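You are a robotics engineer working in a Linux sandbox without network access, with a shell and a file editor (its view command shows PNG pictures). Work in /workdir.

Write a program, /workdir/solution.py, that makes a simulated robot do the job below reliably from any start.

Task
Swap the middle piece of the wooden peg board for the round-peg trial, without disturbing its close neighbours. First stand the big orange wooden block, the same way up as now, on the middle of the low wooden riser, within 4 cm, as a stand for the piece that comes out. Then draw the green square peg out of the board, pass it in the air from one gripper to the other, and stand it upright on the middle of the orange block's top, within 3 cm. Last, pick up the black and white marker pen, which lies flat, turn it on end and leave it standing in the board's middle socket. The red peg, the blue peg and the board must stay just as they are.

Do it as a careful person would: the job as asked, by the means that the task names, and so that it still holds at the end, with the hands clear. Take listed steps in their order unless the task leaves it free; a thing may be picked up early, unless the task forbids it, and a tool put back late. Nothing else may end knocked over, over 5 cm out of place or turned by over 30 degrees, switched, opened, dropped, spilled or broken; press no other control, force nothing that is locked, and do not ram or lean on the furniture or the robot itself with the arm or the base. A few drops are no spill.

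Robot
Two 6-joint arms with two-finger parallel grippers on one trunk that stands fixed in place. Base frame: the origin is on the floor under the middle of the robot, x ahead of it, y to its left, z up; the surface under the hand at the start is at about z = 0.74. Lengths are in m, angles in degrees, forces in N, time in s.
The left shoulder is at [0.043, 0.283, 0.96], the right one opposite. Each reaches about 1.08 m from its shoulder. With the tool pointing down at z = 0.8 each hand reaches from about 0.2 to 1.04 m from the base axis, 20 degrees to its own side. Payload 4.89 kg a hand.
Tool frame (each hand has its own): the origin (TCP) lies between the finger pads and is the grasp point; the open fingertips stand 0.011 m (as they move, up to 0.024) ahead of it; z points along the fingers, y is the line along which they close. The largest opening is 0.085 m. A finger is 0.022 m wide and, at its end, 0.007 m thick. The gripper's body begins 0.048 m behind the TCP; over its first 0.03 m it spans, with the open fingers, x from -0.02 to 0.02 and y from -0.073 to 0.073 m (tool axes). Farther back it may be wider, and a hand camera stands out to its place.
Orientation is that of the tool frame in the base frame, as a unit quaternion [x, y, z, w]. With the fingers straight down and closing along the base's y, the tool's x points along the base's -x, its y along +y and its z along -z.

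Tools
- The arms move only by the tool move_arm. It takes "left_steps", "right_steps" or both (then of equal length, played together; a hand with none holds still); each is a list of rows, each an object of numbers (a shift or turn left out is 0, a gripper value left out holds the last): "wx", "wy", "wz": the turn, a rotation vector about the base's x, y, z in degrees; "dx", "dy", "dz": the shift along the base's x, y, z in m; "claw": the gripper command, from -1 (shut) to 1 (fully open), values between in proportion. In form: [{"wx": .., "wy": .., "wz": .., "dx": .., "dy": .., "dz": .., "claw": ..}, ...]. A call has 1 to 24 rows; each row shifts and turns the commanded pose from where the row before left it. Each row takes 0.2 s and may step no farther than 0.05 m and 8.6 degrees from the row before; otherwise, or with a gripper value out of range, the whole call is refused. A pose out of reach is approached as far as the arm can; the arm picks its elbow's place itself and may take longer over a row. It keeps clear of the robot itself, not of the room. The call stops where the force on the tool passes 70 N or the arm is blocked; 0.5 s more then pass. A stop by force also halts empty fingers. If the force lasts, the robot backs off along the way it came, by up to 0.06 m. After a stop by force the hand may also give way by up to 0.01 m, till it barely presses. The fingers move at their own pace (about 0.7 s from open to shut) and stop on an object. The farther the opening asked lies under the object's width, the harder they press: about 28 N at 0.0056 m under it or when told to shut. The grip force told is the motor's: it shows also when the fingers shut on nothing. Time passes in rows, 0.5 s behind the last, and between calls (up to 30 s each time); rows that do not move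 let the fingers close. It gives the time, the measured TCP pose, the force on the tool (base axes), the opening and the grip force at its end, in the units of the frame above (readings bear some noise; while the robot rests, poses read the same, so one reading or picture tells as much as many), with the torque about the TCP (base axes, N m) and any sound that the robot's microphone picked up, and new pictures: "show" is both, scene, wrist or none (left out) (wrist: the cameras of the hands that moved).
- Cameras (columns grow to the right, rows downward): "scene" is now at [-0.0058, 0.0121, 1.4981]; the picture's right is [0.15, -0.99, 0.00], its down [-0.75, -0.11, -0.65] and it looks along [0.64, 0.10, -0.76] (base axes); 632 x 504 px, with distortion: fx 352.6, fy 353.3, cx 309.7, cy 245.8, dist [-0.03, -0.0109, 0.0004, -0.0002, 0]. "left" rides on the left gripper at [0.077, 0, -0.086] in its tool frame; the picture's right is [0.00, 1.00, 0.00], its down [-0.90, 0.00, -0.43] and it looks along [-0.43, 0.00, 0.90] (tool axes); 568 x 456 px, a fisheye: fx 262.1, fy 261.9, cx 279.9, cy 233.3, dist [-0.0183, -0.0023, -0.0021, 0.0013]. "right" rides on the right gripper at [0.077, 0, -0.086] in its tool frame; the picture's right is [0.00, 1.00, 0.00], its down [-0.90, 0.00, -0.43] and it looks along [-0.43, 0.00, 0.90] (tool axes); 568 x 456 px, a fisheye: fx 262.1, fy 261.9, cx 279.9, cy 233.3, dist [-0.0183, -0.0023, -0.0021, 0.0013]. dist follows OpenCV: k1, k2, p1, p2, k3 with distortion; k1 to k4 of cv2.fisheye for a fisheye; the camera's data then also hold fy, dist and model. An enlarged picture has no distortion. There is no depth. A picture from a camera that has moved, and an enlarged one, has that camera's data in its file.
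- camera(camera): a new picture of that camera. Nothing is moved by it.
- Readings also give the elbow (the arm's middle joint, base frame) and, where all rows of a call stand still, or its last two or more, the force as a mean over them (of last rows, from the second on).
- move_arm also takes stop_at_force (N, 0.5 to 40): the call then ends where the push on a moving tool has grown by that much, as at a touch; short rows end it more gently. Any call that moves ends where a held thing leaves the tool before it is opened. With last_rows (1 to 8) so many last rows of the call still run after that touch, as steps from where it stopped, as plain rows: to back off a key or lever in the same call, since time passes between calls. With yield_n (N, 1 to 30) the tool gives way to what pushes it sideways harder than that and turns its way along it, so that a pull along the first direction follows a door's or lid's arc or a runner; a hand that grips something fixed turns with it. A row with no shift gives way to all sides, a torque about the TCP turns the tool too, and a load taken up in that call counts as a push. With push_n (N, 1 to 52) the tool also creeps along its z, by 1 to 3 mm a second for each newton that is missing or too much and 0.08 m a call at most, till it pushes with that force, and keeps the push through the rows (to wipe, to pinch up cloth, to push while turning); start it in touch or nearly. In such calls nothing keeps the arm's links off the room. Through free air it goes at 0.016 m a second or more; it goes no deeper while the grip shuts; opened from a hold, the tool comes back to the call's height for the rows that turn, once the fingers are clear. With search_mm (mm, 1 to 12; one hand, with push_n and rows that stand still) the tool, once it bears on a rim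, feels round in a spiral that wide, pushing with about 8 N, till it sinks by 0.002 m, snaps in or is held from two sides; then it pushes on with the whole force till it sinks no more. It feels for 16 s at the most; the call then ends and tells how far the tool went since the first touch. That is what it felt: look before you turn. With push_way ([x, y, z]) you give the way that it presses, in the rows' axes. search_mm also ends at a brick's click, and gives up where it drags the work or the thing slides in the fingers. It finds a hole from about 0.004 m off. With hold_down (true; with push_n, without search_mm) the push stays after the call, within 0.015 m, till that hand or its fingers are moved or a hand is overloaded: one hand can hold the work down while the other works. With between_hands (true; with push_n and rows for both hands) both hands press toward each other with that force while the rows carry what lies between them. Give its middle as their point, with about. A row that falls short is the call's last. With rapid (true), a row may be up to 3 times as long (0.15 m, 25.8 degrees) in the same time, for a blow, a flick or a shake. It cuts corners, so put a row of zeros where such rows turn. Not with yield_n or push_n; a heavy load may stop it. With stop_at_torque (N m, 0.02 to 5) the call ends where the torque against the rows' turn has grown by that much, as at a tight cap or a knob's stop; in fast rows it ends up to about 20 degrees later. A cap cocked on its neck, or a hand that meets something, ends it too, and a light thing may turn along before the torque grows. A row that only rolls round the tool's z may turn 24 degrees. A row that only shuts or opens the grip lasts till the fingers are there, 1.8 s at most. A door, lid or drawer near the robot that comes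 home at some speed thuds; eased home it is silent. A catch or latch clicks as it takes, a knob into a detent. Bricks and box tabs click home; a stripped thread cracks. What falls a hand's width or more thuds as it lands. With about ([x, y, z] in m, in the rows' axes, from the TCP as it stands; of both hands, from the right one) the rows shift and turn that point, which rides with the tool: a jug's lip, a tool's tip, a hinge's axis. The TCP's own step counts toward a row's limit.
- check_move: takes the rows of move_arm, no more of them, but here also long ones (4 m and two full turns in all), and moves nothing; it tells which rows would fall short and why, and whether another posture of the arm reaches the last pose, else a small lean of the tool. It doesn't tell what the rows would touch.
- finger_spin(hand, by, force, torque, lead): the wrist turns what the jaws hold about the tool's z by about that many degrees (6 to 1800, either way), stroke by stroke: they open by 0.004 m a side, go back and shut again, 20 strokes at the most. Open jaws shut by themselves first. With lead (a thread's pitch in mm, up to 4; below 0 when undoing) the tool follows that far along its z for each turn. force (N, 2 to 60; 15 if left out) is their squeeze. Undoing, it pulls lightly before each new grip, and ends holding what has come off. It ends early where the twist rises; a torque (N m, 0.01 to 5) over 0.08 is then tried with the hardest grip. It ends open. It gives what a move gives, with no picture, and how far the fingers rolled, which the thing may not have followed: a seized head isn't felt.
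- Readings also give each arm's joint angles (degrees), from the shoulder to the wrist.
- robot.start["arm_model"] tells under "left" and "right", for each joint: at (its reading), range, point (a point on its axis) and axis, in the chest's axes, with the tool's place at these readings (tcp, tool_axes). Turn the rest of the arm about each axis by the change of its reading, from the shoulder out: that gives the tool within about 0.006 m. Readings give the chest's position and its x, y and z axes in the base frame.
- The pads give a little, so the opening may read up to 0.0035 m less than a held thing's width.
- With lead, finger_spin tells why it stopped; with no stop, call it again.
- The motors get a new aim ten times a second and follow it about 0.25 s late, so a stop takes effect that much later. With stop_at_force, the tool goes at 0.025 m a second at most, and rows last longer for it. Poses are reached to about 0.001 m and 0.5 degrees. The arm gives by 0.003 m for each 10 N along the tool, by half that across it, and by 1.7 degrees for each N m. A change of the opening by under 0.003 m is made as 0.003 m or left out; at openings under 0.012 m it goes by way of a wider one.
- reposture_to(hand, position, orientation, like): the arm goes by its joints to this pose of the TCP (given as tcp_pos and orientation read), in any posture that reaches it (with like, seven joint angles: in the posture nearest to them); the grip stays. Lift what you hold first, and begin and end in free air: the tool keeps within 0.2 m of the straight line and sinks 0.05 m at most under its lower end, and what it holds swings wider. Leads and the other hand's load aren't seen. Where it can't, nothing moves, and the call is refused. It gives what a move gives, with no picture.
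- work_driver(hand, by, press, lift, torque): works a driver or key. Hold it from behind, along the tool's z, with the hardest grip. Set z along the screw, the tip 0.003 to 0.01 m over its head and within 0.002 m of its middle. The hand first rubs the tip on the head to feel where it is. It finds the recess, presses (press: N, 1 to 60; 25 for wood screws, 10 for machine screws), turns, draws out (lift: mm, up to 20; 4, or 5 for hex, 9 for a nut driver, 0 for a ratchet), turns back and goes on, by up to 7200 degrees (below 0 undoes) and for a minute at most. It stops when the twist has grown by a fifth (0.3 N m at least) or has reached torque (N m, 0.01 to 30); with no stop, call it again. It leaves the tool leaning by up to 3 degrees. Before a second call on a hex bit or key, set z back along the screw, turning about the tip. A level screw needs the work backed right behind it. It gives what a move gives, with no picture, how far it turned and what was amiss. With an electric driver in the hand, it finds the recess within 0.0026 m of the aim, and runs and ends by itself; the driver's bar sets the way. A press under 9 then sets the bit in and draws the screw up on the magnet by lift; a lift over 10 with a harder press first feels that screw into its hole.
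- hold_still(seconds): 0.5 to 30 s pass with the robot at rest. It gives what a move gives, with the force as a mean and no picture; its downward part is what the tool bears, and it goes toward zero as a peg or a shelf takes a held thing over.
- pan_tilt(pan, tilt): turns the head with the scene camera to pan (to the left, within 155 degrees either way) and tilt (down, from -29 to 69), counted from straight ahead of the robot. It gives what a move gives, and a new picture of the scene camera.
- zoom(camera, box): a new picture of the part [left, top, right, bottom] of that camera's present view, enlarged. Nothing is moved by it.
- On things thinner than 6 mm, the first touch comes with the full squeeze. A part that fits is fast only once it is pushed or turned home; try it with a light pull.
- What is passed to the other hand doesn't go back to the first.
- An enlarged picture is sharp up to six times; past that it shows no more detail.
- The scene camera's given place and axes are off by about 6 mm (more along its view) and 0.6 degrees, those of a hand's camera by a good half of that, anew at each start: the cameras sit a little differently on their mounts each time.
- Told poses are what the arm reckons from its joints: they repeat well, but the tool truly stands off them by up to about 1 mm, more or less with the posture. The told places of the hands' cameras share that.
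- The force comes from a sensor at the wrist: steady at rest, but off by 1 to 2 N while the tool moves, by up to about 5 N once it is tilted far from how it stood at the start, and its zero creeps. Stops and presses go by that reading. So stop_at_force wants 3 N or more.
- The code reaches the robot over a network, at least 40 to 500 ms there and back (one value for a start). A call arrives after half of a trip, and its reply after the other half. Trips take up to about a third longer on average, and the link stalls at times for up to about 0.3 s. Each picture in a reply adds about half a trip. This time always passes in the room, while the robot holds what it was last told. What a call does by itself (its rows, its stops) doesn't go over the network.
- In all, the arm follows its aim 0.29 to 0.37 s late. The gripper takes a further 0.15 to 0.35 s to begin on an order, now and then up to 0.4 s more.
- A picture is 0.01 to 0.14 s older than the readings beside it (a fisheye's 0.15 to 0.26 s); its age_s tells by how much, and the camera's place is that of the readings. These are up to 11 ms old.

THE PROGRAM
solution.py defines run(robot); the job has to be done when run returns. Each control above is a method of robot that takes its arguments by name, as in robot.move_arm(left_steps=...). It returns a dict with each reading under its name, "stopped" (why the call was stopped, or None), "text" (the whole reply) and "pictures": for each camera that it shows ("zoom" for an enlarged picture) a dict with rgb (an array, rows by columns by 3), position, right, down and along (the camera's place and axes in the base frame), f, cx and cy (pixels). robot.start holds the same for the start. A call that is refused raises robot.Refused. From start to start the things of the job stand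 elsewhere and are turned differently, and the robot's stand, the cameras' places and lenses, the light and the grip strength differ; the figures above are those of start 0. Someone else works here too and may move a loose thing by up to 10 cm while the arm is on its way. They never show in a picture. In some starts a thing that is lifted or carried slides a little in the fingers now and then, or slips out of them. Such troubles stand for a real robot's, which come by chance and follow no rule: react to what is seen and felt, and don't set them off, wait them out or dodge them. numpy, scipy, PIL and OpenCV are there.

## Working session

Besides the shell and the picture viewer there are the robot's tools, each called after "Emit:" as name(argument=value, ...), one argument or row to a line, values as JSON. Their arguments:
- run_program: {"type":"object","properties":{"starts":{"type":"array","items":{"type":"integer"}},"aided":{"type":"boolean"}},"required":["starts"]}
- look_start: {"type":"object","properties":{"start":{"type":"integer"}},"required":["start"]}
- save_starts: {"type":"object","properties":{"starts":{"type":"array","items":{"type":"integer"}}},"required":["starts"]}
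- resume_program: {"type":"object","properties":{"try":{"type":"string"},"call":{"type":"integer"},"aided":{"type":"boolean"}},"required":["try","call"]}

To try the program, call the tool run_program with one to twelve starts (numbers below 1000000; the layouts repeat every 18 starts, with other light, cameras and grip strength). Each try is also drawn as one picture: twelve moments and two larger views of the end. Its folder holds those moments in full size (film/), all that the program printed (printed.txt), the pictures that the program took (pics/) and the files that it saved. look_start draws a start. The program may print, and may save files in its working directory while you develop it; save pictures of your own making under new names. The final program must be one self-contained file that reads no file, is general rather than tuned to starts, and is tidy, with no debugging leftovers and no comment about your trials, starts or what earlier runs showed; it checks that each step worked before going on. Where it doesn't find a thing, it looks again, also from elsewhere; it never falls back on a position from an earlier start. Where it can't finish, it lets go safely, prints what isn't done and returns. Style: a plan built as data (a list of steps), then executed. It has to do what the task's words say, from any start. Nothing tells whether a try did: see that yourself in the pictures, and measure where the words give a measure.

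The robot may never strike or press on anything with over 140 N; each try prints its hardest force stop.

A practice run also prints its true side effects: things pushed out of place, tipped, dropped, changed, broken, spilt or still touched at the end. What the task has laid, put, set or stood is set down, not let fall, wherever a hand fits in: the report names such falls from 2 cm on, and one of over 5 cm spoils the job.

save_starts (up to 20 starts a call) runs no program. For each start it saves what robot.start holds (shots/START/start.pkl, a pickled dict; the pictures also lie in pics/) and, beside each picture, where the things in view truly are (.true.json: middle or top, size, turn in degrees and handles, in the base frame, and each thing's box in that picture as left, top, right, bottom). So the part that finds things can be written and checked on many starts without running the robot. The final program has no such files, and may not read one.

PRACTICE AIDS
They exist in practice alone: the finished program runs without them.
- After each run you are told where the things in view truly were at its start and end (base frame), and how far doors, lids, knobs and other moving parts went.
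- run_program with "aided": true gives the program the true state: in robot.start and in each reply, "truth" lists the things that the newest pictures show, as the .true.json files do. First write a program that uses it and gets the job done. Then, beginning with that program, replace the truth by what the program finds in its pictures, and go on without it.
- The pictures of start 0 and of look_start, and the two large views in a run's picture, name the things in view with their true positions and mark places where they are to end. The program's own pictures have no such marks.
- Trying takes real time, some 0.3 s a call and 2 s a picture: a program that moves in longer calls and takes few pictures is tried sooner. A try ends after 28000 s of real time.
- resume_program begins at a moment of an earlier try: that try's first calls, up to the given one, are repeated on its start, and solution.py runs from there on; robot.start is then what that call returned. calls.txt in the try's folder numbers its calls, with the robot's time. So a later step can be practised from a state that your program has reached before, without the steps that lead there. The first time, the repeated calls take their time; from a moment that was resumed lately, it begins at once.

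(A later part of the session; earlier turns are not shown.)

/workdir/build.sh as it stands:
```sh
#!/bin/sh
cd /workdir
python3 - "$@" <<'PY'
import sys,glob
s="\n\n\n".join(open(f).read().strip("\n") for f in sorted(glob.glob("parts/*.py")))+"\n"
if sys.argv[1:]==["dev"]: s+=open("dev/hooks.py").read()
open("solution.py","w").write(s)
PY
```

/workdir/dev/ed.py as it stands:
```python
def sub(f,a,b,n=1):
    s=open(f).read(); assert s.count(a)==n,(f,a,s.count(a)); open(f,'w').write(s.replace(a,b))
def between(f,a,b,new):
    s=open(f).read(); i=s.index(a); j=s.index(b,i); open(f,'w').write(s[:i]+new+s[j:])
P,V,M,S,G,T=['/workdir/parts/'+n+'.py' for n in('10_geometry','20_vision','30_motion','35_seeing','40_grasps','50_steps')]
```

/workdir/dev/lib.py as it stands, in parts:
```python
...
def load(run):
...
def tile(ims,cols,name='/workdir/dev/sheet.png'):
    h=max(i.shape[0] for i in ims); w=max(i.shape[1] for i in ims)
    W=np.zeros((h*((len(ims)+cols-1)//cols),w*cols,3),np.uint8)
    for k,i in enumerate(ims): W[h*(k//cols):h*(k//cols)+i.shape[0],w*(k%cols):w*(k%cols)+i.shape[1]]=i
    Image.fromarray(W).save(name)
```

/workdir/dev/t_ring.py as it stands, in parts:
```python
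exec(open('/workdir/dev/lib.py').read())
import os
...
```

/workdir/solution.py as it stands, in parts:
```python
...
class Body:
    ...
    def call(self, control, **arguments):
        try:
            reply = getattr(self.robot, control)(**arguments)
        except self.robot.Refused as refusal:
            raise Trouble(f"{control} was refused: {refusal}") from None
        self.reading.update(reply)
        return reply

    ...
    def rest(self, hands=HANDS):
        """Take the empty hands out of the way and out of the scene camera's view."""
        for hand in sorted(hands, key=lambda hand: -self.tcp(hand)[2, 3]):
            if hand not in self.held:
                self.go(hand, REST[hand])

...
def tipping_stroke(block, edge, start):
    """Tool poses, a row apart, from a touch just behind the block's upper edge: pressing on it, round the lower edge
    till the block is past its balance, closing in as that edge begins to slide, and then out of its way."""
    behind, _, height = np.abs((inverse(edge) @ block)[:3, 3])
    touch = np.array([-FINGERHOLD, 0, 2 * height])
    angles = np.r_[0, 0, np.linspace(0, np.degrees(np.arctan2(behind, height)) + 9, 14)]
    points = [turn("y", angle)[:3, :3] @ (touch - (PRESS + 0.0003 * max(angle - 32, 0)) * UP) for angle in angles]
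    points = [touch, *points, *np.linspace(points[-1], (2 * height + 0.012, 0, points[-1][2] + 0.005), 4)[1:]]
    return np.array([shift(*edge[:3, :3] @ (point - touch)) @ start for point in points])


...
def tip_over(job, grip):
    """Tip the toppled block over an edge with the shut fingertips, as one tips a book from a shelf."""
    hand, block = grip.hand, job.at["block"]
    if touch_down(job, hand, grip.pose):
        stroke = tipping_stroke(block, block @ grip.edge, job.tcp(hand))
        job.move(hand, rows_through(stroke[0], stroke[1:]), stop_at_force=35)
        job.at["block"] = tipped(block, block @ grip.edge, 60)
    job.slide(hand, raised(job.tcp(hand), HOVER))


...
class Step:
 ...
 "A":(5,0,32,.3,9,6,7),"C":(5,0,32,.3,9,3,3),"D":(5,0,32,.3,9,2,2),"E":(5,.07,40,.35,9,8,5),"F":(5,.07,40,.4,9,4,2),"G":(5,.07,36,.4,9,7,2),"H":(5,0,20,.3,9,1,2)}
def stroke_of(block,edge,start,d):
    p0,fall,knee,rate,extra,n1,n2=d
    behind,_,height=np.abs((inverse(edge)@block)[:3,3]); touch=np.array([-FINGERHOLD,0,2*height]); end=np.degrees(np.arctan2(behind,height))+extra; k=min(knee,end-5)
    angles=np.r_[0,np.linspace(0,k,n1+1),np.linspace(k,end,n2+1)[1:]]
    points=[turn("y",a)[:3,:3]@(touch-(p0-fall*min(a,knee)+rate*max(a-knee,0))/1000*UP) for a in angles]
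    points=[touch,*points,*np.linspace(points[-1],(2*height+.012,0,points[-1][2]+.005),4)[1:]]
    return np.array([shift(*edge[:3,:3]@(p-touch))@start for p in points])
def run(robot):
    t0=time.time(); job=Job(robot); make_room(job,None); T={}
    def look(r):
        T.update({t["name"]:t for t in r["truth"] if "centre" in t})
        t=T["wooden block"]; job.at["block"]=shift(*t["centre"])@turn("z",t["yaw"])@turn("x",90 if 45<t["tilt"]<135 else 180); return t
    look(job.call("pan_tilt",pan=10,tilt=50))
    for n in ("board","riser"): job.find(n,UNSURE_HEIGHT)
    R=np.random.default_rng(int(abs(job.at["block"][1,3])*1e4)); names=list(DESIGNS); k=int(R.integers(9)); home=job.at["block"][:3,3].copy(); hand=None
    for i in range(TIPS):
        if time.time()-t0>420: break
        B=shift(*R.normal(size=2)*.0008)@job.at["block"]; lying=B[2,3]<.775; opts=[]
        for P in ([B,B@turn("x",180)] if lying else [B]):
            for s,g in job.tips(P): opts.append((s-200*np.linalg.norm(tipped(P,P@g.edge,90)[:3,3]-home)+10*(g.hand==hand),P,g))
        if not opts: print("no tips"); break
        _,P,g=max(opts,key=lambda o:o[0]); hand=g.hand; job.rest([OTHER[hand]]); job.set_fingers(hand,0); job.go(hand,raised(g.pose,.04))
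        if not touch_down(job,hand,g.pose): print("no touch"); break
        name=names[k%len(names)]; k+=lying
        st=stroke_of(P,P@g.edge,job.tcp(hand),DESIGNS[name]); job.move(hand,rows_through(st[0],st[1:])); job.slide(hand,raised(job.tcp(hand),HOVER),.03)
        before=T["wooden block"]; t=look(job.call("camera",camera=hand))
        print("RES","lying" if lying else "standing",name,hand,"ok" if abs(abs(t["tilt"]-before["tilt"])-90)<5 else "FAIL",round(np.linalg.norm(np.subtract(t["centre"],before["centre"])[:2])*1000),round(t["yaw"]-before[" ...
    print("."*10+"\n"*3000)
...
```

Emit:
run_program(
  starts=[478,484],
  aided=true,
)

```text
start 478: the program ran to its end; ended at 445 s after 204 calls; force stops 0; side effects: block tipped; block is still touched; picture: runs/042_start478/film.png
truly, at the start (base frame, m): wooden block middle [0.384, -0.201, 0.786], turned -87.0 degrees; wooden riser top [0.946, -0.247, 0.813], turned -90.0 degrees; green square peg middle [0.63, -0.109, 0.794], turned -90.0 degrees; marker pen middle [0.348, 0.295, 0.749], turned 70.0 degrees; middle peg socket top [0.63, -0.109, 0.752], turned -90.0 degrees; red square peg middle [0.63, -0.039, 0.794], turned -90.0 degrees; blue square peg middle [0.63, -0.179, 0.794], turned -90.0 degrees; peg board middle [0.63, -0.109, 0.761], turned -90.0 degrees
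truly, at the end (base frame, m): wooden block middle [0.431, -0.205, 0.786], turned -94.0 degrees; wooden riser top [0.946, -0.247, 0.813], turned -90.0 degrees; green square peg middle [0.63, -0.109, 0.794], turned -90.0 degrees; marker pen middle [0.348, 0.295, 0.749], turned 70.0 degrees; middle peg socket top [0.63, -0.109, 0.752], turned -90.0 degrees; red square peg middle [0.63, -0.039, 0.794], turned -90.0 degrees; blue square peg middle [0.63, -0.179, 0.794], turned -90.0 degrees; peg board middle [0.63, -0.109, 0.761], turned -90.0 degrees

start 484: the program ran to its end; ended at 434 s after 233 calls; force stops 1, the hardest at 76 N; side effects: block tipped; block is still touched; picture: runs/042_start484/film.png
truly, at the start (base frame, m): wooden block middle [0.389, 0.054, 0.786], turned 13.0 degrees; wooden riser top [0.946, -0.138, 0.813], turned -90.0 degrees; green square peg middle [0.63, 0.001, 0.794], turned -90.0 degrees; marker pen middle [0.525, 0.183, 0.749], turned 151.0 degrees; middle peg socket top [0.63, 0.001, 0.752], turned -90.0 degrees; red square peg middle [0.63, 0.071, 0.794], turned -90.0 degrees; blue square peg middle [0.63, -0.069, 0.794], turned -90.0 degrees; peg board middle [0.63, 0.001, 0.761], turned -90.0 degrees
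truly, at the end (base frame, m): wooden block middle [0.39, 0.096, 0.786], turned 9.0 degrees; wooden riser top [0.946, -0.138, 0.813], turned -90.0 degrees; green square peg middle [0.63, 0.001, 0.794], turned -90.0 degrees; marker pen middle [0.525, 0.183, 0.749], turned 151.0 degrees; middle peg socket top [0.63, 0.001, 0.752], turned -90.0 degrees; red square peg middle [0.63, 0.071, 0.794], turned -90.0 degrees; blue square peg middle [0.63, -0.069, 0.794], turned -90.0 degrees; peg board middle [0.63, 0.001, 0.761], turned -90.0 degrees; thin hex key middle [0.525, 0.49, 0.741], turned 97.0 degrees; wooden cube middle [0.61, 0.81, 0.765], turned -78.0 degrees; loose 5 mm hex key middle [0.775, 0.271, 0.742], turned -65.0 degrees
truly, parts that move: socket screw turns from 0 (shut) to 270 (open) degrees: 0 at the start, 0 to 0 on the way, 0 at the end
```

```bash
cd /workdir && for d in runs/042*; do grep -v '^\s*$' $d/printed.txt | grep -v RES; grep 'RES lying' $d/printed.txt | sort -k3,3 -s | awk '{printf "%s:%s:%s(%s,%s) ",$3,substr($4,1,1),$5,$6,$7}'; echo; grep 'RES standing' $d/printed.txt | awk '{printf "%s:%s ",$3,$5}'; echo; done
```

```text
no touch
..........
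A:l:ok(51,-1) A:l:FAIL(0,0) C:l:ok(55,0) D:l:ok(57,0) E:l:ok(56,2) F:l:ok(76,-2) G:l:ok(59,-1) H:l:ok(51,-3) H:l:ok(51,-3) 
H:ok A:ok C:ok D:ok E:ok F:ok G:ok H:ok A:ok 
no touch
..........
A:r:FAIL(7,0) C:r:ok(59,0) D:r:ok(58,0) D:r:ok(56,0) E:r:ok(56,1) E:r:ok(60,-2) F:r:FAIL(34,0) F:r:ok(58,0) G:r:ok(59,-1) G:r:ok(59,-1) H:r:ok(54,0) H:r:FAIL(0,0) 
D:ok E:ok F:ok H:ok A:ok D:ok E:ok F:ok G:ok H:ok 
```

```bash
cd /workdir && python3 - <<'EOF'
exec(open('dev/ed.py').read())
f='dev/x_tips.txt'
between(f,' "A":','def stroke_of',''' "C":(5,0,32,.3,9,3,3),"D":(5,0,32,.3,9,2,2),"G":(5,.07,36,.4,9,7,2),"I":(5,.04,32,.35,9,3,2)}
''')
sub(f,'''t=look(job.call("camera",camera=hand))''','''r=job.call("camera",camera=hand)
        if not any(t["name"]=="wooden block" and "centre" in t for t in r["truth"]): job.rest(); r=job.call("pan_tilt",pan=10,tilt=50)
        t=look(r)''')
sub(f,'>420','>330')
EOF
./build.sh && cat dev/x_tips.txt >> solution.py
```

```text
(no output)
```

Emit:
run_program(
  starts=[478,484,480,479],
  aided=true,
)

```text
start 478: the program ran to its end; ended at 498 s after 227 calls; force stops 0; side effects: block tipped; block is still touched; picture: runs/043_start478/film.png
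truly, at the start (base frame, m): wooden block middle [0.384, -0.201, 0.786], turned -87.0 degrees; wooden riser top [0.946, -0.247, 0.813], turned -90.0 degrees; green square peg middle [0.63, -0.109, 0.794], turned -90.0 degrees; marker pen middle [0.348, 0.295, 0.749], turned 70.0 degrees; middle peg socket top [0.63, -0.109, 0.752], turned -90.0 degrees; red square peg middle [0.63, -0.039, 0.794], turned -90.0 degrees; blue square peg middle [0.63, -0.179, 0.794], turned -90.0 degrees; peg board middle [0.63, -0.109, 0.761], turned -90.0 degrees
truly, at the end (base frame, m): wooden block middle [0.44, -0.188, 0.786], turned -83.0 degrees; wooden riser top [0.946, -0.247, 0.813], turned -90.0 degrees; green square peg middle [0.63, -0.109, 0.794], turned -90.0 degrees; marker pen middle [0.348, 0.295, 0.749], turned 70.0 degrees; middle peg socket top [0.63, -0.109, 0.752], turned -90.0 degrees; red square peg middle [0.63, -0.039, 0.794], turned -90.0 degrees; blue square peg middle [0.63, -0.179, 0.794], turned -90.0 degrees; peg board middle [0.63, -0.109, 0.761], turned -90.0 degrees

start 484: the program ran to its end; ended at 353 s after 182 calls; force stops 0; side effects: block tipped; block is still touched; picture: runs/043_start484/film.png
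truly, at the start (base frame, m): wooden block middle [0.389, 0.054, 0.786], turned 13.0 degrees; wooden riser top [0.946, -0.138, 0.813], turned -90.0 degrees; green square peg middle [0.63, 0.001, 0.794], turned -90.0 degrees; marker pen middle [0.525, 0.183, 0.749], turned 151.0 degrees; middle peg socket top [0.63, 0.001, 0.752], turned -90.0 degrees; red square peg middle [0.63, 0.071, 0.794], turned -90.0 degrees; blue square peg middle [0.63, -0.069, 0.794], turned -90.0 degrees; peg board middle [0.63, 0.001, 0.761], turned -90.0 degrees
truly, at the end (base frame, m): wooden block middle [0.376, 0.1, 0.786], turned 17.0 degrees; wooden riser top [0.946, -0.138, 0.813], turned -90.0 degrees; green square peg middle [0.63, 0.001, 0.794], turned -90.0 degrees; marker pen middle [0.525, 0.183, 0.749], turned 151.0 degrees; middle peg socket top [0.63, 0.001, 0.752], turned -90.0 degrees; red square peg middle [0.63, 0.071, 0.794], turned -90.0 degrees; blue square peg middle [0.63, -0.069, 0.794], turned -90.0 degrees; peg board middle [0.63, 0.001, 0.761], turned -90.0 degrees; thin hex key middle [0.525, 0.49, 0.741], turned 97.0 degrees; wooden cube middle [0.61, 0.81, 0.765], turned -78.0 degrees
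truly, parts that move: socket screw turns from 0 (shut) to 270 (open) degrees: 0 at the start, 0 to 0 on the way, 0 at the end

start 480: the program ran to its end; ended at 253 s after 112 calls; force stops 0; side effects: block tipped; picture: runs/043_start480/film.png
truly, at the start (base frame, m): wooden block middle [0.389, 0.275, 0.786], turned 13.0 degrees; wooden riser top [0.946, 0.083, 0.813], turned -90.0 degrees; green square peg middle [0.63, 0.222, 0.794], turned -90.0 degrees; marker pen middle [0.501, 0.393, 0.749], turned -126.0 degrees; middle peg socket top [0.63, 0.222, 0.752], turned -90.0 degrees; red square peg middle [0.63, 0.292, 0.794], turned -90.0 degrees; blue square peg middle [0.63, 0.152, 0.794], turned -90.0 degrees; dark hex key middle [0.716, 0.603, 0.741], turned 15.0 degrees; thin hex key middle [0.525, 0.69, 0.741], turned 97.0 degrees
truly, at the end (base frame, m): wooden block middle [0.482, 0.255, 0.767], turned 16.0 degrees; wooden riser top [0.946, 0.083, 0.813], turned -90.0 degrees; green square peg middle [0.63, 0.222, 0.794], turned -90.0 degrees; marker pen middle [0.501, 0.393, 0.749], turned -126.0 degrees; middle peg socket top [0.63, 0.222, 0.752], turned -90.0 degrees; red square peg middle [0.63, 0.292, 0.794], turned -90.0 degrees; blue square peg middle [0.63, 0.152, 0.794], turned -90.0 degrees; peg board middle [0.63, 0.222, 0.761], turned -90.0 degrees; thin hex key middle [0.525, 0.69, 0.741], turned 97.0 degrees; loose 5 mm hex key middle [0.775, 0.471, 0.742], turned -65.0 degrees

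start 479: the program ran to its end; ended at 372 s after 183 calls; force stops 0; side effects: block tipped; block is still touched; picture: runs/043_start479/film.png
truly, at the start (base frame, m): wooden block middle [0.382, -0.145, 0.786], turned -55.0 degrees; wooden riser top [0.896, -0.22, 0.813], turned -90.0 degrees; green square peg middle [0.58, -0.082, 0.794], turned -90.0 degrees; marker pen middle [0.291, 0.241, 0.749], turned 177.0 degrees; middle peg socket top [0.58, -0.082, 0.752], turned -90.0 degrees; red square peg middle [0.58, -0.012, 0.794], turned -90.0 degrees; blue square peg middle [0.58, -0.152, 0.794], turned -90.0 degrees; peg board middle [0.58, -0.082, 0.761], turned -90.0 degrees; loose 5 mm hex key middle [0.725, 0.222, 0.742], turned -65.0 degrees; dark hex key middle [0.666, 0.354, 0.741], turned 15.0 degrees; wooden riser middle [0.896, -0.22, 0.776], turned -90.0 degrees
truly, at the end (base frame, m): wooden block middle [0.328, -0.181, 0.786], turned -53.0 degrees; wooden riser top [0.896, -0.22, 0.813], turned -90.0 degrees; green square peg middle [0.58, -0.082, 0.794], turned -90.0 degrees; marker pen middle [0.291, 0.241, 0.749], turned 177.0 degrees; middle peg socket top [0.58, -0.082, 0.752], turned -90.0 degrees; red square peg middle [0.58, -0.012, 0.794], turned -90.0 degrees; blue square peg middle [0.58, -0.152, 0.794], turned -90.0 degrees; peg board middle [0.58, -0.082, 0.761], turned -90.0 degrees
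truly, parts that move: socket screw turns from 0 (shut) to 270 (open) degrees: 0 at the start, 0 to 0 on the way, 0 at the end
```

```bash
cd /workdir && for d in runs/043*; do grep -v '^\s*$' $d/printed.txt | grep -v RES; grep 'RES lying' $d/printed.txt | sort -k3,3 -s | awk '{printf "%s:%s:%s(%s,%s) ",$3,substr($4,1,1),$5,$6,$7}'; echo; grep 'RES standing' $d/printed.txt | awk '{printf "%s:%s ",$3,$5}'; echo; done
```

```text
no touch
..........
C:l:ok(55,0) C:l:ok(57,-1) D:l:ok(57,0) D:l:ok(57,5) G:l:ok(59,0) G:l:ok(55,2) G:l:ok(55,-1) I:l:ok(53,-1) I:l:ok(54,-1) I:l:FAIL(0,0) 
G:ok I:ok C:ok D:ok G:ok I:ok C:ok D:ok G:ok I:ok 
no touch
..........
C:l:ok(57,1) C:l:ok(63,1) D:l:ok(61,1) D:l:ok(57,0) G:l:ok(56,0) G:l:ok(58,0) I:l:ok(55,1) I:l:FAIL(0,0) 
C:ok D:ok G:ok I:ok C:ok D:ok G:ok I:ok 
no touch
..........
C:r:ok(58,0) D:r:ok(54,-1) G:r:ok(52,4) I:r:ok(57,0) 
I:ok C:ok D:ok G:ok I:ok 
no touch
..........
C:r:ok(57,0) C:r:ok(57,0) D:r:ok(56,-1) D:r:FAIL(0,0) G:r:ok(60,-1) G:r:ok(57,2) I:r:ok(54,2) I:r:ok(56,0) 
G:ok I:ok C:ok D:ok G:ok I:ok C:ok D:ok 
```

```bash
cd /workdir && cat > /tmp/e4.py <<'EOF'
exec(open('dev/ed.py').read())
sub(G,"np.r_[0, 0, np.linspace(0, np.degrees(np.arctan2(behind, height)) + 9, 14)]","np.r_[0, np.linspace(0, np.degrees(np.arctan2(behind, height)) + 9, 7)]")
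sub(G,'''round the lower edge
    till the block is past its balance, closing in as that edge begins to slide, and then out of its way."""''','''briskly round the
    lower edge till the block is past its balance, closing in as that edge slides, and then out of its way."""''')
sub(T,"stroke[1:]), stop_at_force=35)","stroke[1:]))")
s=open('dev/x_topple.txt').read(); s=s[:s.index('_move=Body')]; open('dev/x_topple.txt','w').write(s)
EOF
python3 /tmp/e4.py && ./build.sh dev && cat dev/x_topple.txt >> solution.py && python3 -c "import ast;ast.parse(open('solution.py').read())"
```

```text
(no output)
```

Emit:
run_program(
  starts=[485,486,487,488,489,490],
  aided=true,
)

```text
start 485: the program ran to its end; ended at 359 s after 168 calls; force stops 0; side effects: none; picture: runs/044_start485/film.png
truly, at the start (base frame, m): wooden block middle [0.439, 0.254, 0.786], turned 13.0 degrees; wooden riser top [0.996, 0.062, 0.813], turned -90.0 degrees; green square peg middle [0.68, 0.201, 0.794], turned -90.0 degrees; marker pen middle [0.534, 0.413, 0.749], turned -111.0 degrees; middle peg socket top [0.68, 0.201, 0.752], turned -90.0 degrees; red square peg middle [0.68, 0.271, 0.794], turned -90.0 degrees; blue square peg middle [0.68, 0.131, 0.794], turned -90.0 degrees; peg board middle [0.68, 0.201, 0.761], turned -90.0 degrees; thin hex key middle [0.575, 0.74, 0.741], turned 97.0 degrees
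truly, at the end (base frame, m): wooden block middle [0.997, 0.062, 0.859], turned 129.0 degrees; wooden riser top [0.996, 0.062, 0.813], turned -90.0 degrees; green square peg middle [0.68, 0.201, 0.794], turned -90.0 degrees; marker pen middle [0.534, 0.413, 0.749], turned -111.0 degrees; middle peg socket top [0.68, 0.201, 0.752], turned -90.0 degrees; red square peg middle [0.68, 0.271, 0.794], turned -90.0 degrees; blue square peg middle [0.68, 0.131, 0.794], turned -90.0 degrees; wooden riser middle [0.996, 0.062, 0.776], turned -90.0 degrees; peg board middle [0.68, 0.201, 0.761], turned -90.0 degrees

start 486: the program ran to its end; ended at 351 s after 208 calls; force stops 0; side effects: none; picture: runs/044_start486/film.png
truly, at the start (base frame, m): wooden block middle [0.386, -0.149, 0.786], turned -52.0 degrees; wooden riser top [0.821, -0.188, 0.813], turned -90.0 degrees; green square peg middle [0.505, -0.05, 0.794], turned -90.0 degrees; marker pen middle [0.561, 0.401, 0.749], turned -84.0 degrees; middle peg socket top [0.505, -0.05, 0.752], turned -90.0 degrees; red square peg middle [0.505, 0.02, 0.794], turned -90.0 degrees; blue square peg middle [0.505, -0.12, 0.794], turned -90.0 degrees; wooden riser middle [0.821, -0.188, 0.776], turned -90.0 degrees; loose 5 mm hex key middle [0.725, 0.371, 0.742], turned -65.0 degrees; 4 mm hex key middle [0.828, 0.393, 0.749], turned -101.0 degrees; dark hex key middle [0.666, 0.503, 0.741], turned 15.0 degrees; 6 mm hex key middle [0.832, 0.394, 0.749], turned -101.0 degrees; peg board middle [0.505, -0.05, 0.761], turned -90.0 degrees; 7 mm hex key middle [0.836, 0.4, 0.746], turned -101.0 degrees; hex key holder middle [0.874, 0.41, 0.755], turned -101.0 degrees
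truly, at the end (base frame, m): wooden block middle [0.821, -0.188, 0.859], turned 110.0 degrees; wooden riser top [0.821, -0.188, 0.813], turned -90.0 degrees; green square peg middle [0.505, -0.05, 0.794], turned -90.0 degrees; marker pen middle [0.561, 0.401, 0.749], turned -84.0 degrees; middle peg socket top [0.505, -0.05, 0.752], turned -90.0 degrees; red square peg middle [0.505, 0.02, 0.794], turned -90.0 degrees; blue square peg middle [0.505, -0.12, 0.794], turned -90.0 degrees; wooden riser middle [0.821, -0.188, 0.776], turned -90.0 degrees; thin hex key middle [0.475, 0.59, 0.741], turned 97.0 degrees; peg board middle [0.505, -0.05, 0.761], turned -90.0 degrees; dark hex key middle [0.666, 0.503, 0.741], turned 15.0 degrees
truly, parts that move: socket screw turns from 0 (shut) to 270 (open) degrees: 0 at the start, 0 to 0 on the way, 0 at the end

start 487: the program ran to its end; ended at 407 s after 210 calls; force stops 0; side effects: none; picture: runs/044_start487/film.png
truly, at the start (base frame, m): wooden block middle [0.344, -0.057, 0.786], turned -147.0 degrees; wooden riser top [0.915, -0.188, 0.813], turned -90.0 degrees; green square peg middle [0.599, -0.05, 0.794], turned -90.0 degrees; marker pen middle [0.557, 0.216, 0.749], turned -166.0 degrees; middle peg socket top [0.599, -0.05, 0.752], turned -90.0 degrees; red square peg middle [0.599, 0.02, 0.794], turned -90.0 degrees; blue square peg middle [0.599, -0.12, 0.794], turned -90.0 degrees; peg board middle [0.599, -0.05, 0.761], turned -90.0 degrees
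truly, at the end (base frame, m): wooden block middle [0.914, -0.187, 0.859], turned 40.0 degrees; wooden riser top [0.915, -0.188, 0.813], turned -90.0 degrees; green square peg middle [0.599, -0.05, 0.794], turned -90.0 degrees; marker pen middle [0.557, 0.216, 0.749], turned -166.0 degrees; middle peg socket top [0.599, -0.05, 0.752], turned -90.0 degrees; red square peg middle [0.599, 0.02, 0.794], turned -90.0 degrees; blue square peg middle [0.599, -0.12, 0.794], turned -90.0 degrees; wooden riser middle [0.915, -0.188, 0.776], turned -90.0 degrees; thin hex key middle [0.525, 0.59, 0.741], turned 97.0 degrees; peg board middle [0.599, -0.05, 0.761], turned -90.0 degrees

start 488: the program ran to its end; ended at 384 s after 231 calls; force stops 0; side effects: none; picture: runs/044_start488/film.png
truly, at the start (base frame, m): wooden block middle [0.375, -0.136, 0.786], turned 78.0 degrees; wooden riser top [0.908, -0.238, 0.813], turned -90.0 degrees; green square peg middle [0.592, -0.1, 0.794], turned -90.0 degrees; marker pen middle [0.626, 0.212, 0.749], turned -101.0 degrees; middle peg socket top [0.592, -0.1, 0.752], turned -90.0 degrees; red square peg middle [0.592, -0.03, 0.794], turned -90.0 degrees; blue square peg middle [0.592, -0.17, 0.794], turned -90.0 degrees; peg board middle [0.592, -0.1, 0.761], turned -90.0 degrees; loose 5 mm hex key middle [0.775, 0.321, 0.742], turned -65.0 degrees
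truly, at the end (base frame, m): wooden block middle [0.912, -0.239, 0.859], turned 150.0 degrees; green square peg middle [0.592, -0.1, 0.794], turned -90.0 degrees; marker pen middle [0.626, 0.212, 0.749], turned -101.0 degrees; middle peg socket top [0.592, -0.1, 0.752], turned -90.0 degrees; red square peg middle [0.592, -0.03, 0.794], turned -90.0 degrees; blue square peg middle [0.592, -0.17, 0.794], turned -90.0 degrees; wooden riser middle [0.908, -0.238, 0.776], turned -90.0 degrees; peg board middle [0.592, -0.1, 0.761], turned -90.0 degrees
truly, parts that move: socket screw turns from 0 (shut) to 270 (open) degrees: 0 at the start, 0 to 0 on the way, 0 at the end

start 489: the program ran to its end; ended at 375 s after 227 calls; force stops 0; side effects: none; picture: runs/044_start489/film.png
truly, at the start (base frame, m): wooden block middle [0.409, 0.022, 0.786], turned 143.0 degrees; wooden riser top [0.896, 0.049, 0.813], turned -90.0 degrees; green square peg middle [0.58, 0.187, 0.794], turned -90.0 degrees; marker pen middle [0.471, 0.54, 0.749], turned -87.0 degrees; middle peg socket top [0.58, 0.187, 0.752], turned -90.0 degrees; red square peg middle [0.58, 0.257, 0.794], turned -90.0 degrees; blue square peg middle [0.58, 0.117, 0.794], turned -90.0 degrees; peg board middle [0.58, 0.187, 0.761], turned -90.0 degrees; loose 5 mm hex key middle [0.725, 0.471, 0.742], turned -65.0 degrees; dark hex key middle [0.666, 0.603, 0.741], turned 15.0 degrees; thin hex key middle [0.475, 0.69, 0.741], turned 97.0 degrees; 4 mm hex key middle [0.828, 0.493, 0.749], turned -101.0 degrees
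truly, at the end (base frame, m): wooden block middle [0.897, 0.051, 0.859], turned -160.0 degrees; wooden riser top [0.896, 0.049, 0.813], turned -90.0 degrees; green square peg middle [0.58, 0.187, 0.794], turned -90.0 degrees; marker pen middle [0.471, 0.54, 0.749], turned -87.0 degrees; middle peg socket top [0.58, 0.187, 0.752], turned -90.0 degrees; red square peg middle [0.58, 0.257, 0.794], turned -90.0 degrees; blue square peg middle [0.58, 0.117, 0.794], turned -90.0 degrees; wooden riser middle [0.896, 0.049, 0.776], turned -90.0 degrees; peg board middle [0.58, 0.187, 0.761], turned -90.0 degrees

start 490: the program ran to its end; ended at 684 s after 405 calls; force stops 0; side effects: none; picture: runs/044_start490/film.png
truly, at the start (base frame, m): wooden block middle [0.301, -0.088, 0.786], turned 48.0 degrees; wooden riser top [0.896, -0.163, 0.813], turned -90.0 degrees; green square peg middle [0.58, -0.025, 0.794], turned -90.0 degrees; marker pen middle [0.281, 0.228, 0.749], turned -155.0 degrees; middle peg socket top [0.58, -0.025, 0.752], turned -90.0 degrees; red square peg middle [0.58, 0.045, 0.794], turned -90.0 degrees; blue square peg middle [0.58, -0.095, 0.794], turned -90.0 degrees; loose 5 mm hex key middle [0.725, 0.321, 0.742], turned -65.0 degrees; peg board middle [0.58, -0.025, 0.761], turned -90.0 degrees; dark hex key middle [0.666, 0.453, 0.741], turned 15.0 degrees; 4 mm hex key middle [0.828, 0.343, 0.749], turned -101.0 degrees; 6 mm hex key middle [0.832, 0.344, 0.749], turned -101.0 degrees; 7 mm hex key middle [0.836, 0.35, 0.746], turned -101.0 degrees; hex key holder middle [0.874, 0.36, 0.755], turned -101.0 degrees; 8 mm hex key middle [0.843, 0.361, 0.747], turned -101.0 degrees; wooden riser middle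 [0.896, -0.163, 0.776], turned -90.0 degrees
truly, at the end (base frame, m): wooden block middle [0.59, -0.289, 0.786], turned -156.0 degrees; wooden riser top [0.896, -0.163, 0.813], turned -90.0 degrees; green square peg middle [0.58, -0.025, 0.794], turned -90.0 degrees; marker pen middle [0.281, 0.228, 0.749], turned -155.0 degrees; middle peg socket top [0.58, -0.025, 0.752], turned -90.0 degrees; red square peg middle [0.58, 0.045, 0.794], turned -90.0 degrees; blue square peg middle [0.58, -0.095, 0.794], turned -90.0 degrees; thin hex key middle [0.475, 0.54, 0.741], turned 97.0 degrees; dark hex key middle [0.666, 0.453, 0.741], turned 15.0 degrees
truly, parts that move: socket screw turns from 0 (shut) to 270 (open) degrees: 0 at the start, 0 to 0 on the way, 0 at the end
```

```bash
cd /workdir && for d in runs/044*; do echo == $d; grep -E 'TRUE MOVE|tell_top|^[a-zA-Z]|Error' $d/printed.txt | grep -v 'had toppled' | cut -c1-100 | head -24; done
```

```text
== runs/044_start485
fakes [1]
FAKED
 149.6   TRUE MOVE block [0.439 0.254 0.786] -> [0.411 0.202 0.787] tilt 0 pick/aim
 151.2   TRUE MOVE block [0.411 0.202 0.787] -> [0.399 0.182 0.786] tilt 0 pick/aim/still_there
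 183.2   TRUE MOVE block [0.399 0.182 0.786] -> [0.411 0.138 0.767] tilt 90 pick
 198.2 tell_top z [ 0.24 -0.97  0.  ] err [ 1.1 -0.4 -1.8] true tilt 90 m 0.97
 229.3   TRUE MOVE block [0.411 0.138 0.767] -> [0.396 0.194 0.786] tilt 0 pick
 245.6 tell_top z [ 0. -0.  1.] err [ 0.4 -1.3 -0.5] true tilt 0 m 0.90
The job is done.
== runs/044_start486
fakes [2]
FAKED
 114.5   TRUE MOVE block [ 0.386 -0.149  0.786] -> [ 0.364 -0.077  0.786] tilt 0 pick/aim
 139.2   TRUE MOVE block [ 0.364 -0.077  0.786] -> [ 0.326 -0.106  0.767] tilt 90 pick
FAKED
 194.7 tell_top z [-0.  0. -1.] err [-48.8 -35.3  19.5] true tilt 90 m 0.83
 214.8   TRUE MOVE block [ 0.326 -0.106  0.767] -> [ 0.279 -0.141  0.786] tilt 180 pick
 218.8   TRUE MOVE block [ 0.279 -0.141  0.786] -> [ 0.313 -0.114  0.767] tilt 90 pick
 231.2 tell_top z [-0.8 -0.6  0. ] err [-0.7 -1.2 -0.6] true tilt 90 m 1.00
 255.0   TRUE MOVE block [ 0.313 -0.114  0.767] -> [ 0.357 -0.081  0.786] tilt 0 pick
 266.5 tell_top z [-0. -0.  1.] err [-1.2 -0.1  0.9] true tilt 0 m 0.94
The job is done.
== runs/044_start487
fakes [2]
FAKED
 139.1   TRUE MOVE block [ 0.344 -0.057  0.786] -> [ 0.37  -0.096  0.767] tilt 90 pick
FAKED
 180.3   TRUE MOVE block [ 0.37  -0.096  0.767] -> [ 0.401 -0.143  0.786] tilt 180 pick
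 194.7 tell_top z [ 0. -0. -1.] err [ 0.6 -0.9  0.2] true tilt 180 m 0.86
 222.5   TRUE MOVE block [ 0.401 -0.143  0.786] -> [ 0.376 -0.105  0.767] tilt 90 pick
 236.7 tell_top z [ 0.55 -0.83  0.  ] err [ 1.5 -1.2 -1.1] true tilt 90 m 0.98
 263.6   TRUE MOVE block [ 0.376 -0.105  0.767] -> [ 0.344 -0.056  0.786] tilt 0 pick
 277.6 tell_top z [-0.  0.  1.] err [-0.  -0.8  0.2] true tilt 0 m 0.90
The job is done.
== runs/044_start488
fakes [2]
FAKED
 127.6   TRUE MOVE block [ 0.375 -0.136  0.786] -> [ 0.325 -0.125  0.767] tilt 90 pick
FAKED
 171.0   TRUE MOVE block [ 0.325 -0.125  0.767] -> [ 0.269 -0.111  0.786] tilt 180 pick
 210.0 tell_top z [ 0.  0. -1.] err [-0.8  2.  -0.1] true tilt 180 m 0.77/0.59/0.80
 231.1   TRUE MOVE block [ 0.269 -0.111  0.786] -> [ 0.318 -0.122  0.767] tilt 90 pick
 256.6 tell_top z [-0.98  0.21 -0.  ] err [-0.1 -1.9  0.4] true tilt 90 m 0.94/0.90
 278.9   TRUE MOVE block [ 0.318 -0.122  0.767] -> [ 0.373 -0.134  0.786] tilt 0 pick
 304.4 tell_top z [-0. -0.  1.] err [-0.1 -3.1  0.8] true tilt 0 m 0.88/0.80
The job is done.
== runs/044_start489
fakes [1]
FAKED
 133.3   TRUE MOVE block [0.409 0.022 0.786] -> [ 0.383 -0.013  0.767] tilt 90 pick
 146.6 tell_top z [-0.59 -0.81 -0.  ] err [ 0.8  0.7 -0.5] true tilt 90 m 0.83
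 171.2   TRUE MOVE block [ 0.383 -0.013  0.767] -> [0.417 0.032 0.786] tilt 0 pick
 192.3 tell_top z [-0.   -0.01  1.  ] err [2.4 0.4 0.2] true tilt 0 m 0.86
stand the block on the middle of the riser: the block slid in the fingers
 240.2 tell_top z [-0.   -0.01  1.  ] err [ 1.6  0.1 -1.5] true tilt 0 m 0.88
stand the block on the middle of the riser: the block slid in the fingers
 320.1 tell_top z [-0.  0.  1.] err [ 2.1  0.  -0.6] true tilt 0 m 0.80
The job is done.
== runs/044_start490
fakes [2]
FAKED
 121.4   TRUE MOVE block [ 0.301 -0.088  0.786] -> [ 0.335 -0.119  0.767] tilt 90 pick
FAKED
 157.9   TRUE MOVE block [ 0.335 -0.119  0.767] -> [ 0.377 -0.156  0.786] tilt 180 pick
 192.0 tell_top z [ 0. -0. -1.] err [ 1.2  1.9 -0.4] true tilt 180 m 1.00/0.65/0.91
 215.6   TRUE MOVE block [ 0.377 -0.156  0.786] -> [ 0.341 -0.124  0.767] tilt 90 pick
 243.1 tell_top z [ 0.75 -0.66  0.  ] err [-0.5 -2.4  0.2] true tilt 90 m 1.00/0.86
 265.5   TRUE MOVE block [ 0.341 -0.124  0.767] -> [ 0.299 -0.088  0.786] tilt 0 pick
 279.9 tell_top z [-0.  0.  1.] err [ 0.9  0.2 -1.3] true tilt 0 m 0.94
stand the block on the middle of the riser: the block slipped out of the right hand
 352.2 tell_top z [-0.88 -0.47  0.  ] err [ 1.3 -1.4 -0.5] true tilt 90 m 0.72
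 374.5   TRUE MOVE block [ 0.637 -0.26   0.767] -> [ 0.686 -0.233  0.786] tilt 0 pick
 462.6 tell_top z [-0.42  0.91 -0.  ] err [-9.4 14.3 21.5] true tilt 0 m 0.34/0.19/0.15
 493.7   TRUE MOVE block [ 0.686 -0.233  0.786] -> [ 0.647 -0.253  0.767] tilt 90 pick
 538.8 tell_top z [-0.89 -0.45  0.  ] err [-0.1 -0.5 -0.6] true tilt 90 m 0.66
 563.1   TRUE MOVE block [ 0.647 -0.253  0.767] -> [ 0.592 -0.31   0.767] tilt 90 pick
pick up the orange block: the block could not be lifted where it was and has been drawn nearer
 575.1 tell_top z [-0.93 -0.38  0.  ] err [-0.5  0.2  0.2] true tilt 90 m 0.80
 599.3   TRUE MOVE block [ 0.592 -0.31   0.767] -> [ 0.644 -0.288  0.786] tilt 0 pick
 610.4 tell_top z [-0. -0.  1.] err [ 0.9 -0.5 -0.3] true tilt 0 m 0.67
stand the block on the middle of the riser: the block slid in the fingers
Not done: stand the block on the middle of the riser
```

```bash
cd /workdir && grep -v '^\s*$' runs/044_start490/printed.txt | awk '$1+0>300 || $1+0==0' | tail -n 75 | grep -v 'spot board' | cut -c1-150 | sed -n '1,62p'; python3 - <<'EOF'
exec(open('/workdir/dev/lib.py').read())
L=load('044_start490'); ims=[]
for k,e in enumerate(L):
    if 340<e['clock']<480 and e['tag']!='pick':
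        print(k,round(e['clock']),e['cam'],e['tag'],end=' | ')
        im=cv2.resize(cv2.imdecode(e['pic']['rgb'],1),(316,252),interpolation=cv2.INTER_AREA); cv2.putText(im,str(k),(4,16),0,.6,(255,255,0),2); ims.append(im)
tile(ims,6)
EOF
```

```text
stand the block on the middle of the riser: the block slipped out of the right hand
 352.2 spot block True err [ 0.6 -0.8  0.1] true tilt 90 m 0.32/0.80/0.26
       rings scene 0.05 cos 0.57
       rings scene 0.46 cos 0.57
 352.2 tell_top z [-0.88 -0.47  0.  ] err [ 1.3 -1.4 -0.5] true tilt 90 m 0.72
 352.2 choose_grip block right [ 0.681 -0.238  0.818 28.323  0.    -0.   ] False None | lean 90 hd -152
 360.5 spot block True err [-0.1 -0.4 -0.1] true tilt 90 m 0.99/0.22/0.99
 365.0 still_there block True m 0.96
 370.6   stopped: pick stopped in row 11 (right hand): the force on the tool changed by as much as was asked; the
 374.5   TRUE MOVE block [ 0.637 -0.26   0.767] -> [ 0.686 -0.233  0.786] tilt 0 pick
 377.2 tipped right
pick up the orange block: the block had toppled and has been tipped over
 435.6 spot block True err [-9.4 14.3 21.5] true tilt 0 m 0.47/0.88/0.62
       rings scene 0.07 cos 0.67
       rings scene 0.15 cos 0.67
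       rings right 0.07 cos 0.98
       rings right 0.08 cos 0.98
       rings left 0.14 cos 0.91
       rings left 0.10 cos 0.91
 462.6 tell_top z [-0.42  0.91 -0.  ] err [-9.4 14.3 21.5] true tilt 0 m 0.34/0.19/0.15
 462.6 choose_grip block right [  0.677  -0.219   0.899 -64.953   0.     -0.   ] False [-0.10392305 -0.06        0.        ] | lean 90 hd 115
 471.0 spot block True err [ 0.8 -0.6  0.3] true tilt 0 m 0.41/0.52/0.52
 471.0 choose_grip block right [   0.661   -0.247    0.857 -152.486    0.      -0.   ] False None | lean 180 hd 125
 478.9 spot block True err [ 0.4 -0.5  0.2] true tilt 0 m 0.51/0.44/0.86
 484.2 still_there block True m 0.85
 489.8   stopped: pick stopped in row 11 (right hand): the force on the tool changed by as much as was asked; the
 493.7   TRUE MOVE block [ 0.686 -0.233  0.786] -> [ 0.647 -0.253  0.767] tilt 90 pick
 496.4 tipped right
pick up the orange block: the block had toppled and has been tipped over
 535.6 spot block True err [ 0.6 -6.   0.3] true tilt 90 m 0.93/0.68/0.93
       rings scene 0.42 cos 0.53
       rings scene 0.05 cos 0.53
 538.8 tell_top z [-0.89 -0.45  0.  ] err [-0.1 -0.5 -0.6] true tilt 90 m 0.66
 538.8 choose_grip block right [  0.647  -0.254   0.818 -63.038   0.     -0.   ] False [-0.05656854 -0.05656854  0.        ] | lean 90 hd -153
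 546.7 spot block True err [-0.2 -0.5  0.3] true tilt 90 m 0.86/0.46/0.86
 551.3 still_there block True m 0.79
 556.5   stopped: pick stopped in row 10 (right hand): the force on the tool changed by as much as was asked; the
 563.1   TRUE MOVE block [ 0.647 -0.253  0.767] -> [ 0.592 -0.31   0.767] tilt 90 pick
pick up the orange block: the block could not be lifted where it was and has been drawn nearer
 575.1 spot block True err [-0.1  0.1  0.3] true tilt 90 m 0.84/0.23/0.84
       rings scene 0.05 cos 0.53
       rings scene 0.34 cos 0.53
 575.1 tell_top z [-0.93 -0.38  0.  ] err [-0.5  0.2  0.2] true tilt 90 m 0.80
 575.1 choose_grip block right [ 0.636 -0.291  0.819 22.241  0.    -0.   ] False None | lean 90 hd -158
 584.8 spot block True err [-0. -0.  0.] true tilt 90 m 1.00/0.27/1.00
 590.2 still_there block True m 1.00
 595.3   stopped: pick stopped in row 10 (right hand): the force on the tool changed by as much as was asked; the
 599.3   TRUE MOVE block [ 0.592 -0.31   0.767] -> [ 0.644 -0.288  0.786] tilt 0 pick
 601.9 tipped right
pick up the orange block: the block had toppled and has been tipped over
 610.4 spot block True err [ 0.6 -0.2  0.2] true tilt 0 m 0.33/0.40/0.78
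       rings scene 0.45 cos 0.52
       rings scene 0.05 cos 0.52
 610.4 tell_top z [-0. -0.  1.] err [ 0.9 -0.5 -0.3] true tilt 0 m 0.67
 610.4 choose_grip block right [  0.645  -0.289   0.819 112.785  -0.101 -27.938] False None | lean 0 hd -125
 624.4 spot block True err [ 0.5  0.3 -0.4] true tilt 0 m 0.49/0.24/1.00
 629.4 still_there block True m 0.81
 635.1 grasp right block True 0.0548
 638.2 check_grip right block slid 0.9 lean 0.3 err [ 0.6  0.2 -0.2] true tilt 0 m 0.59
 638.2 choose_place block [   0.896   -0.163    0.892 -100.068    0.274  -28.286]
 645.8 check_grip right block slid 0.5 lean 0.4 err [ 0.5  0.2 -0.5] true tilt 0 m 0.68
 654.8 check_grip right block slid 0.6 lean 0.8 err [ 1.  -0.9 -1.7] true tilt 0 m 0.79
68 349 scene pick/find/find | 69 352 scene pick/find/find | 70 352 zoom pick/find/find | 71 352 zoom pick/end_views | 72 360 right pick/aim | 73 365 right pick/aim/still_there | 75 386 scene pick/find/find | 76 389 scene pick/find/find | 77 392 scene pick/find/find | 78 392 zoom pick/find/find | 79 397 scene pick/find/find | 80 397 zoom pick/find/find | 81 403 left pick/find/find | 82 412 right pick/find/find | 83 421 left pick/find/find | 84 432 right pick/find/find | 85 438 zoom pick/end_views | 86 443 right pick/end_views | 87 443 zoom pick/end_views | 88 455 left pick/end_views | 89 455 zoom pick/end_views | 90 471 right pick/aim | 91 479 right pick/aim | 
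```

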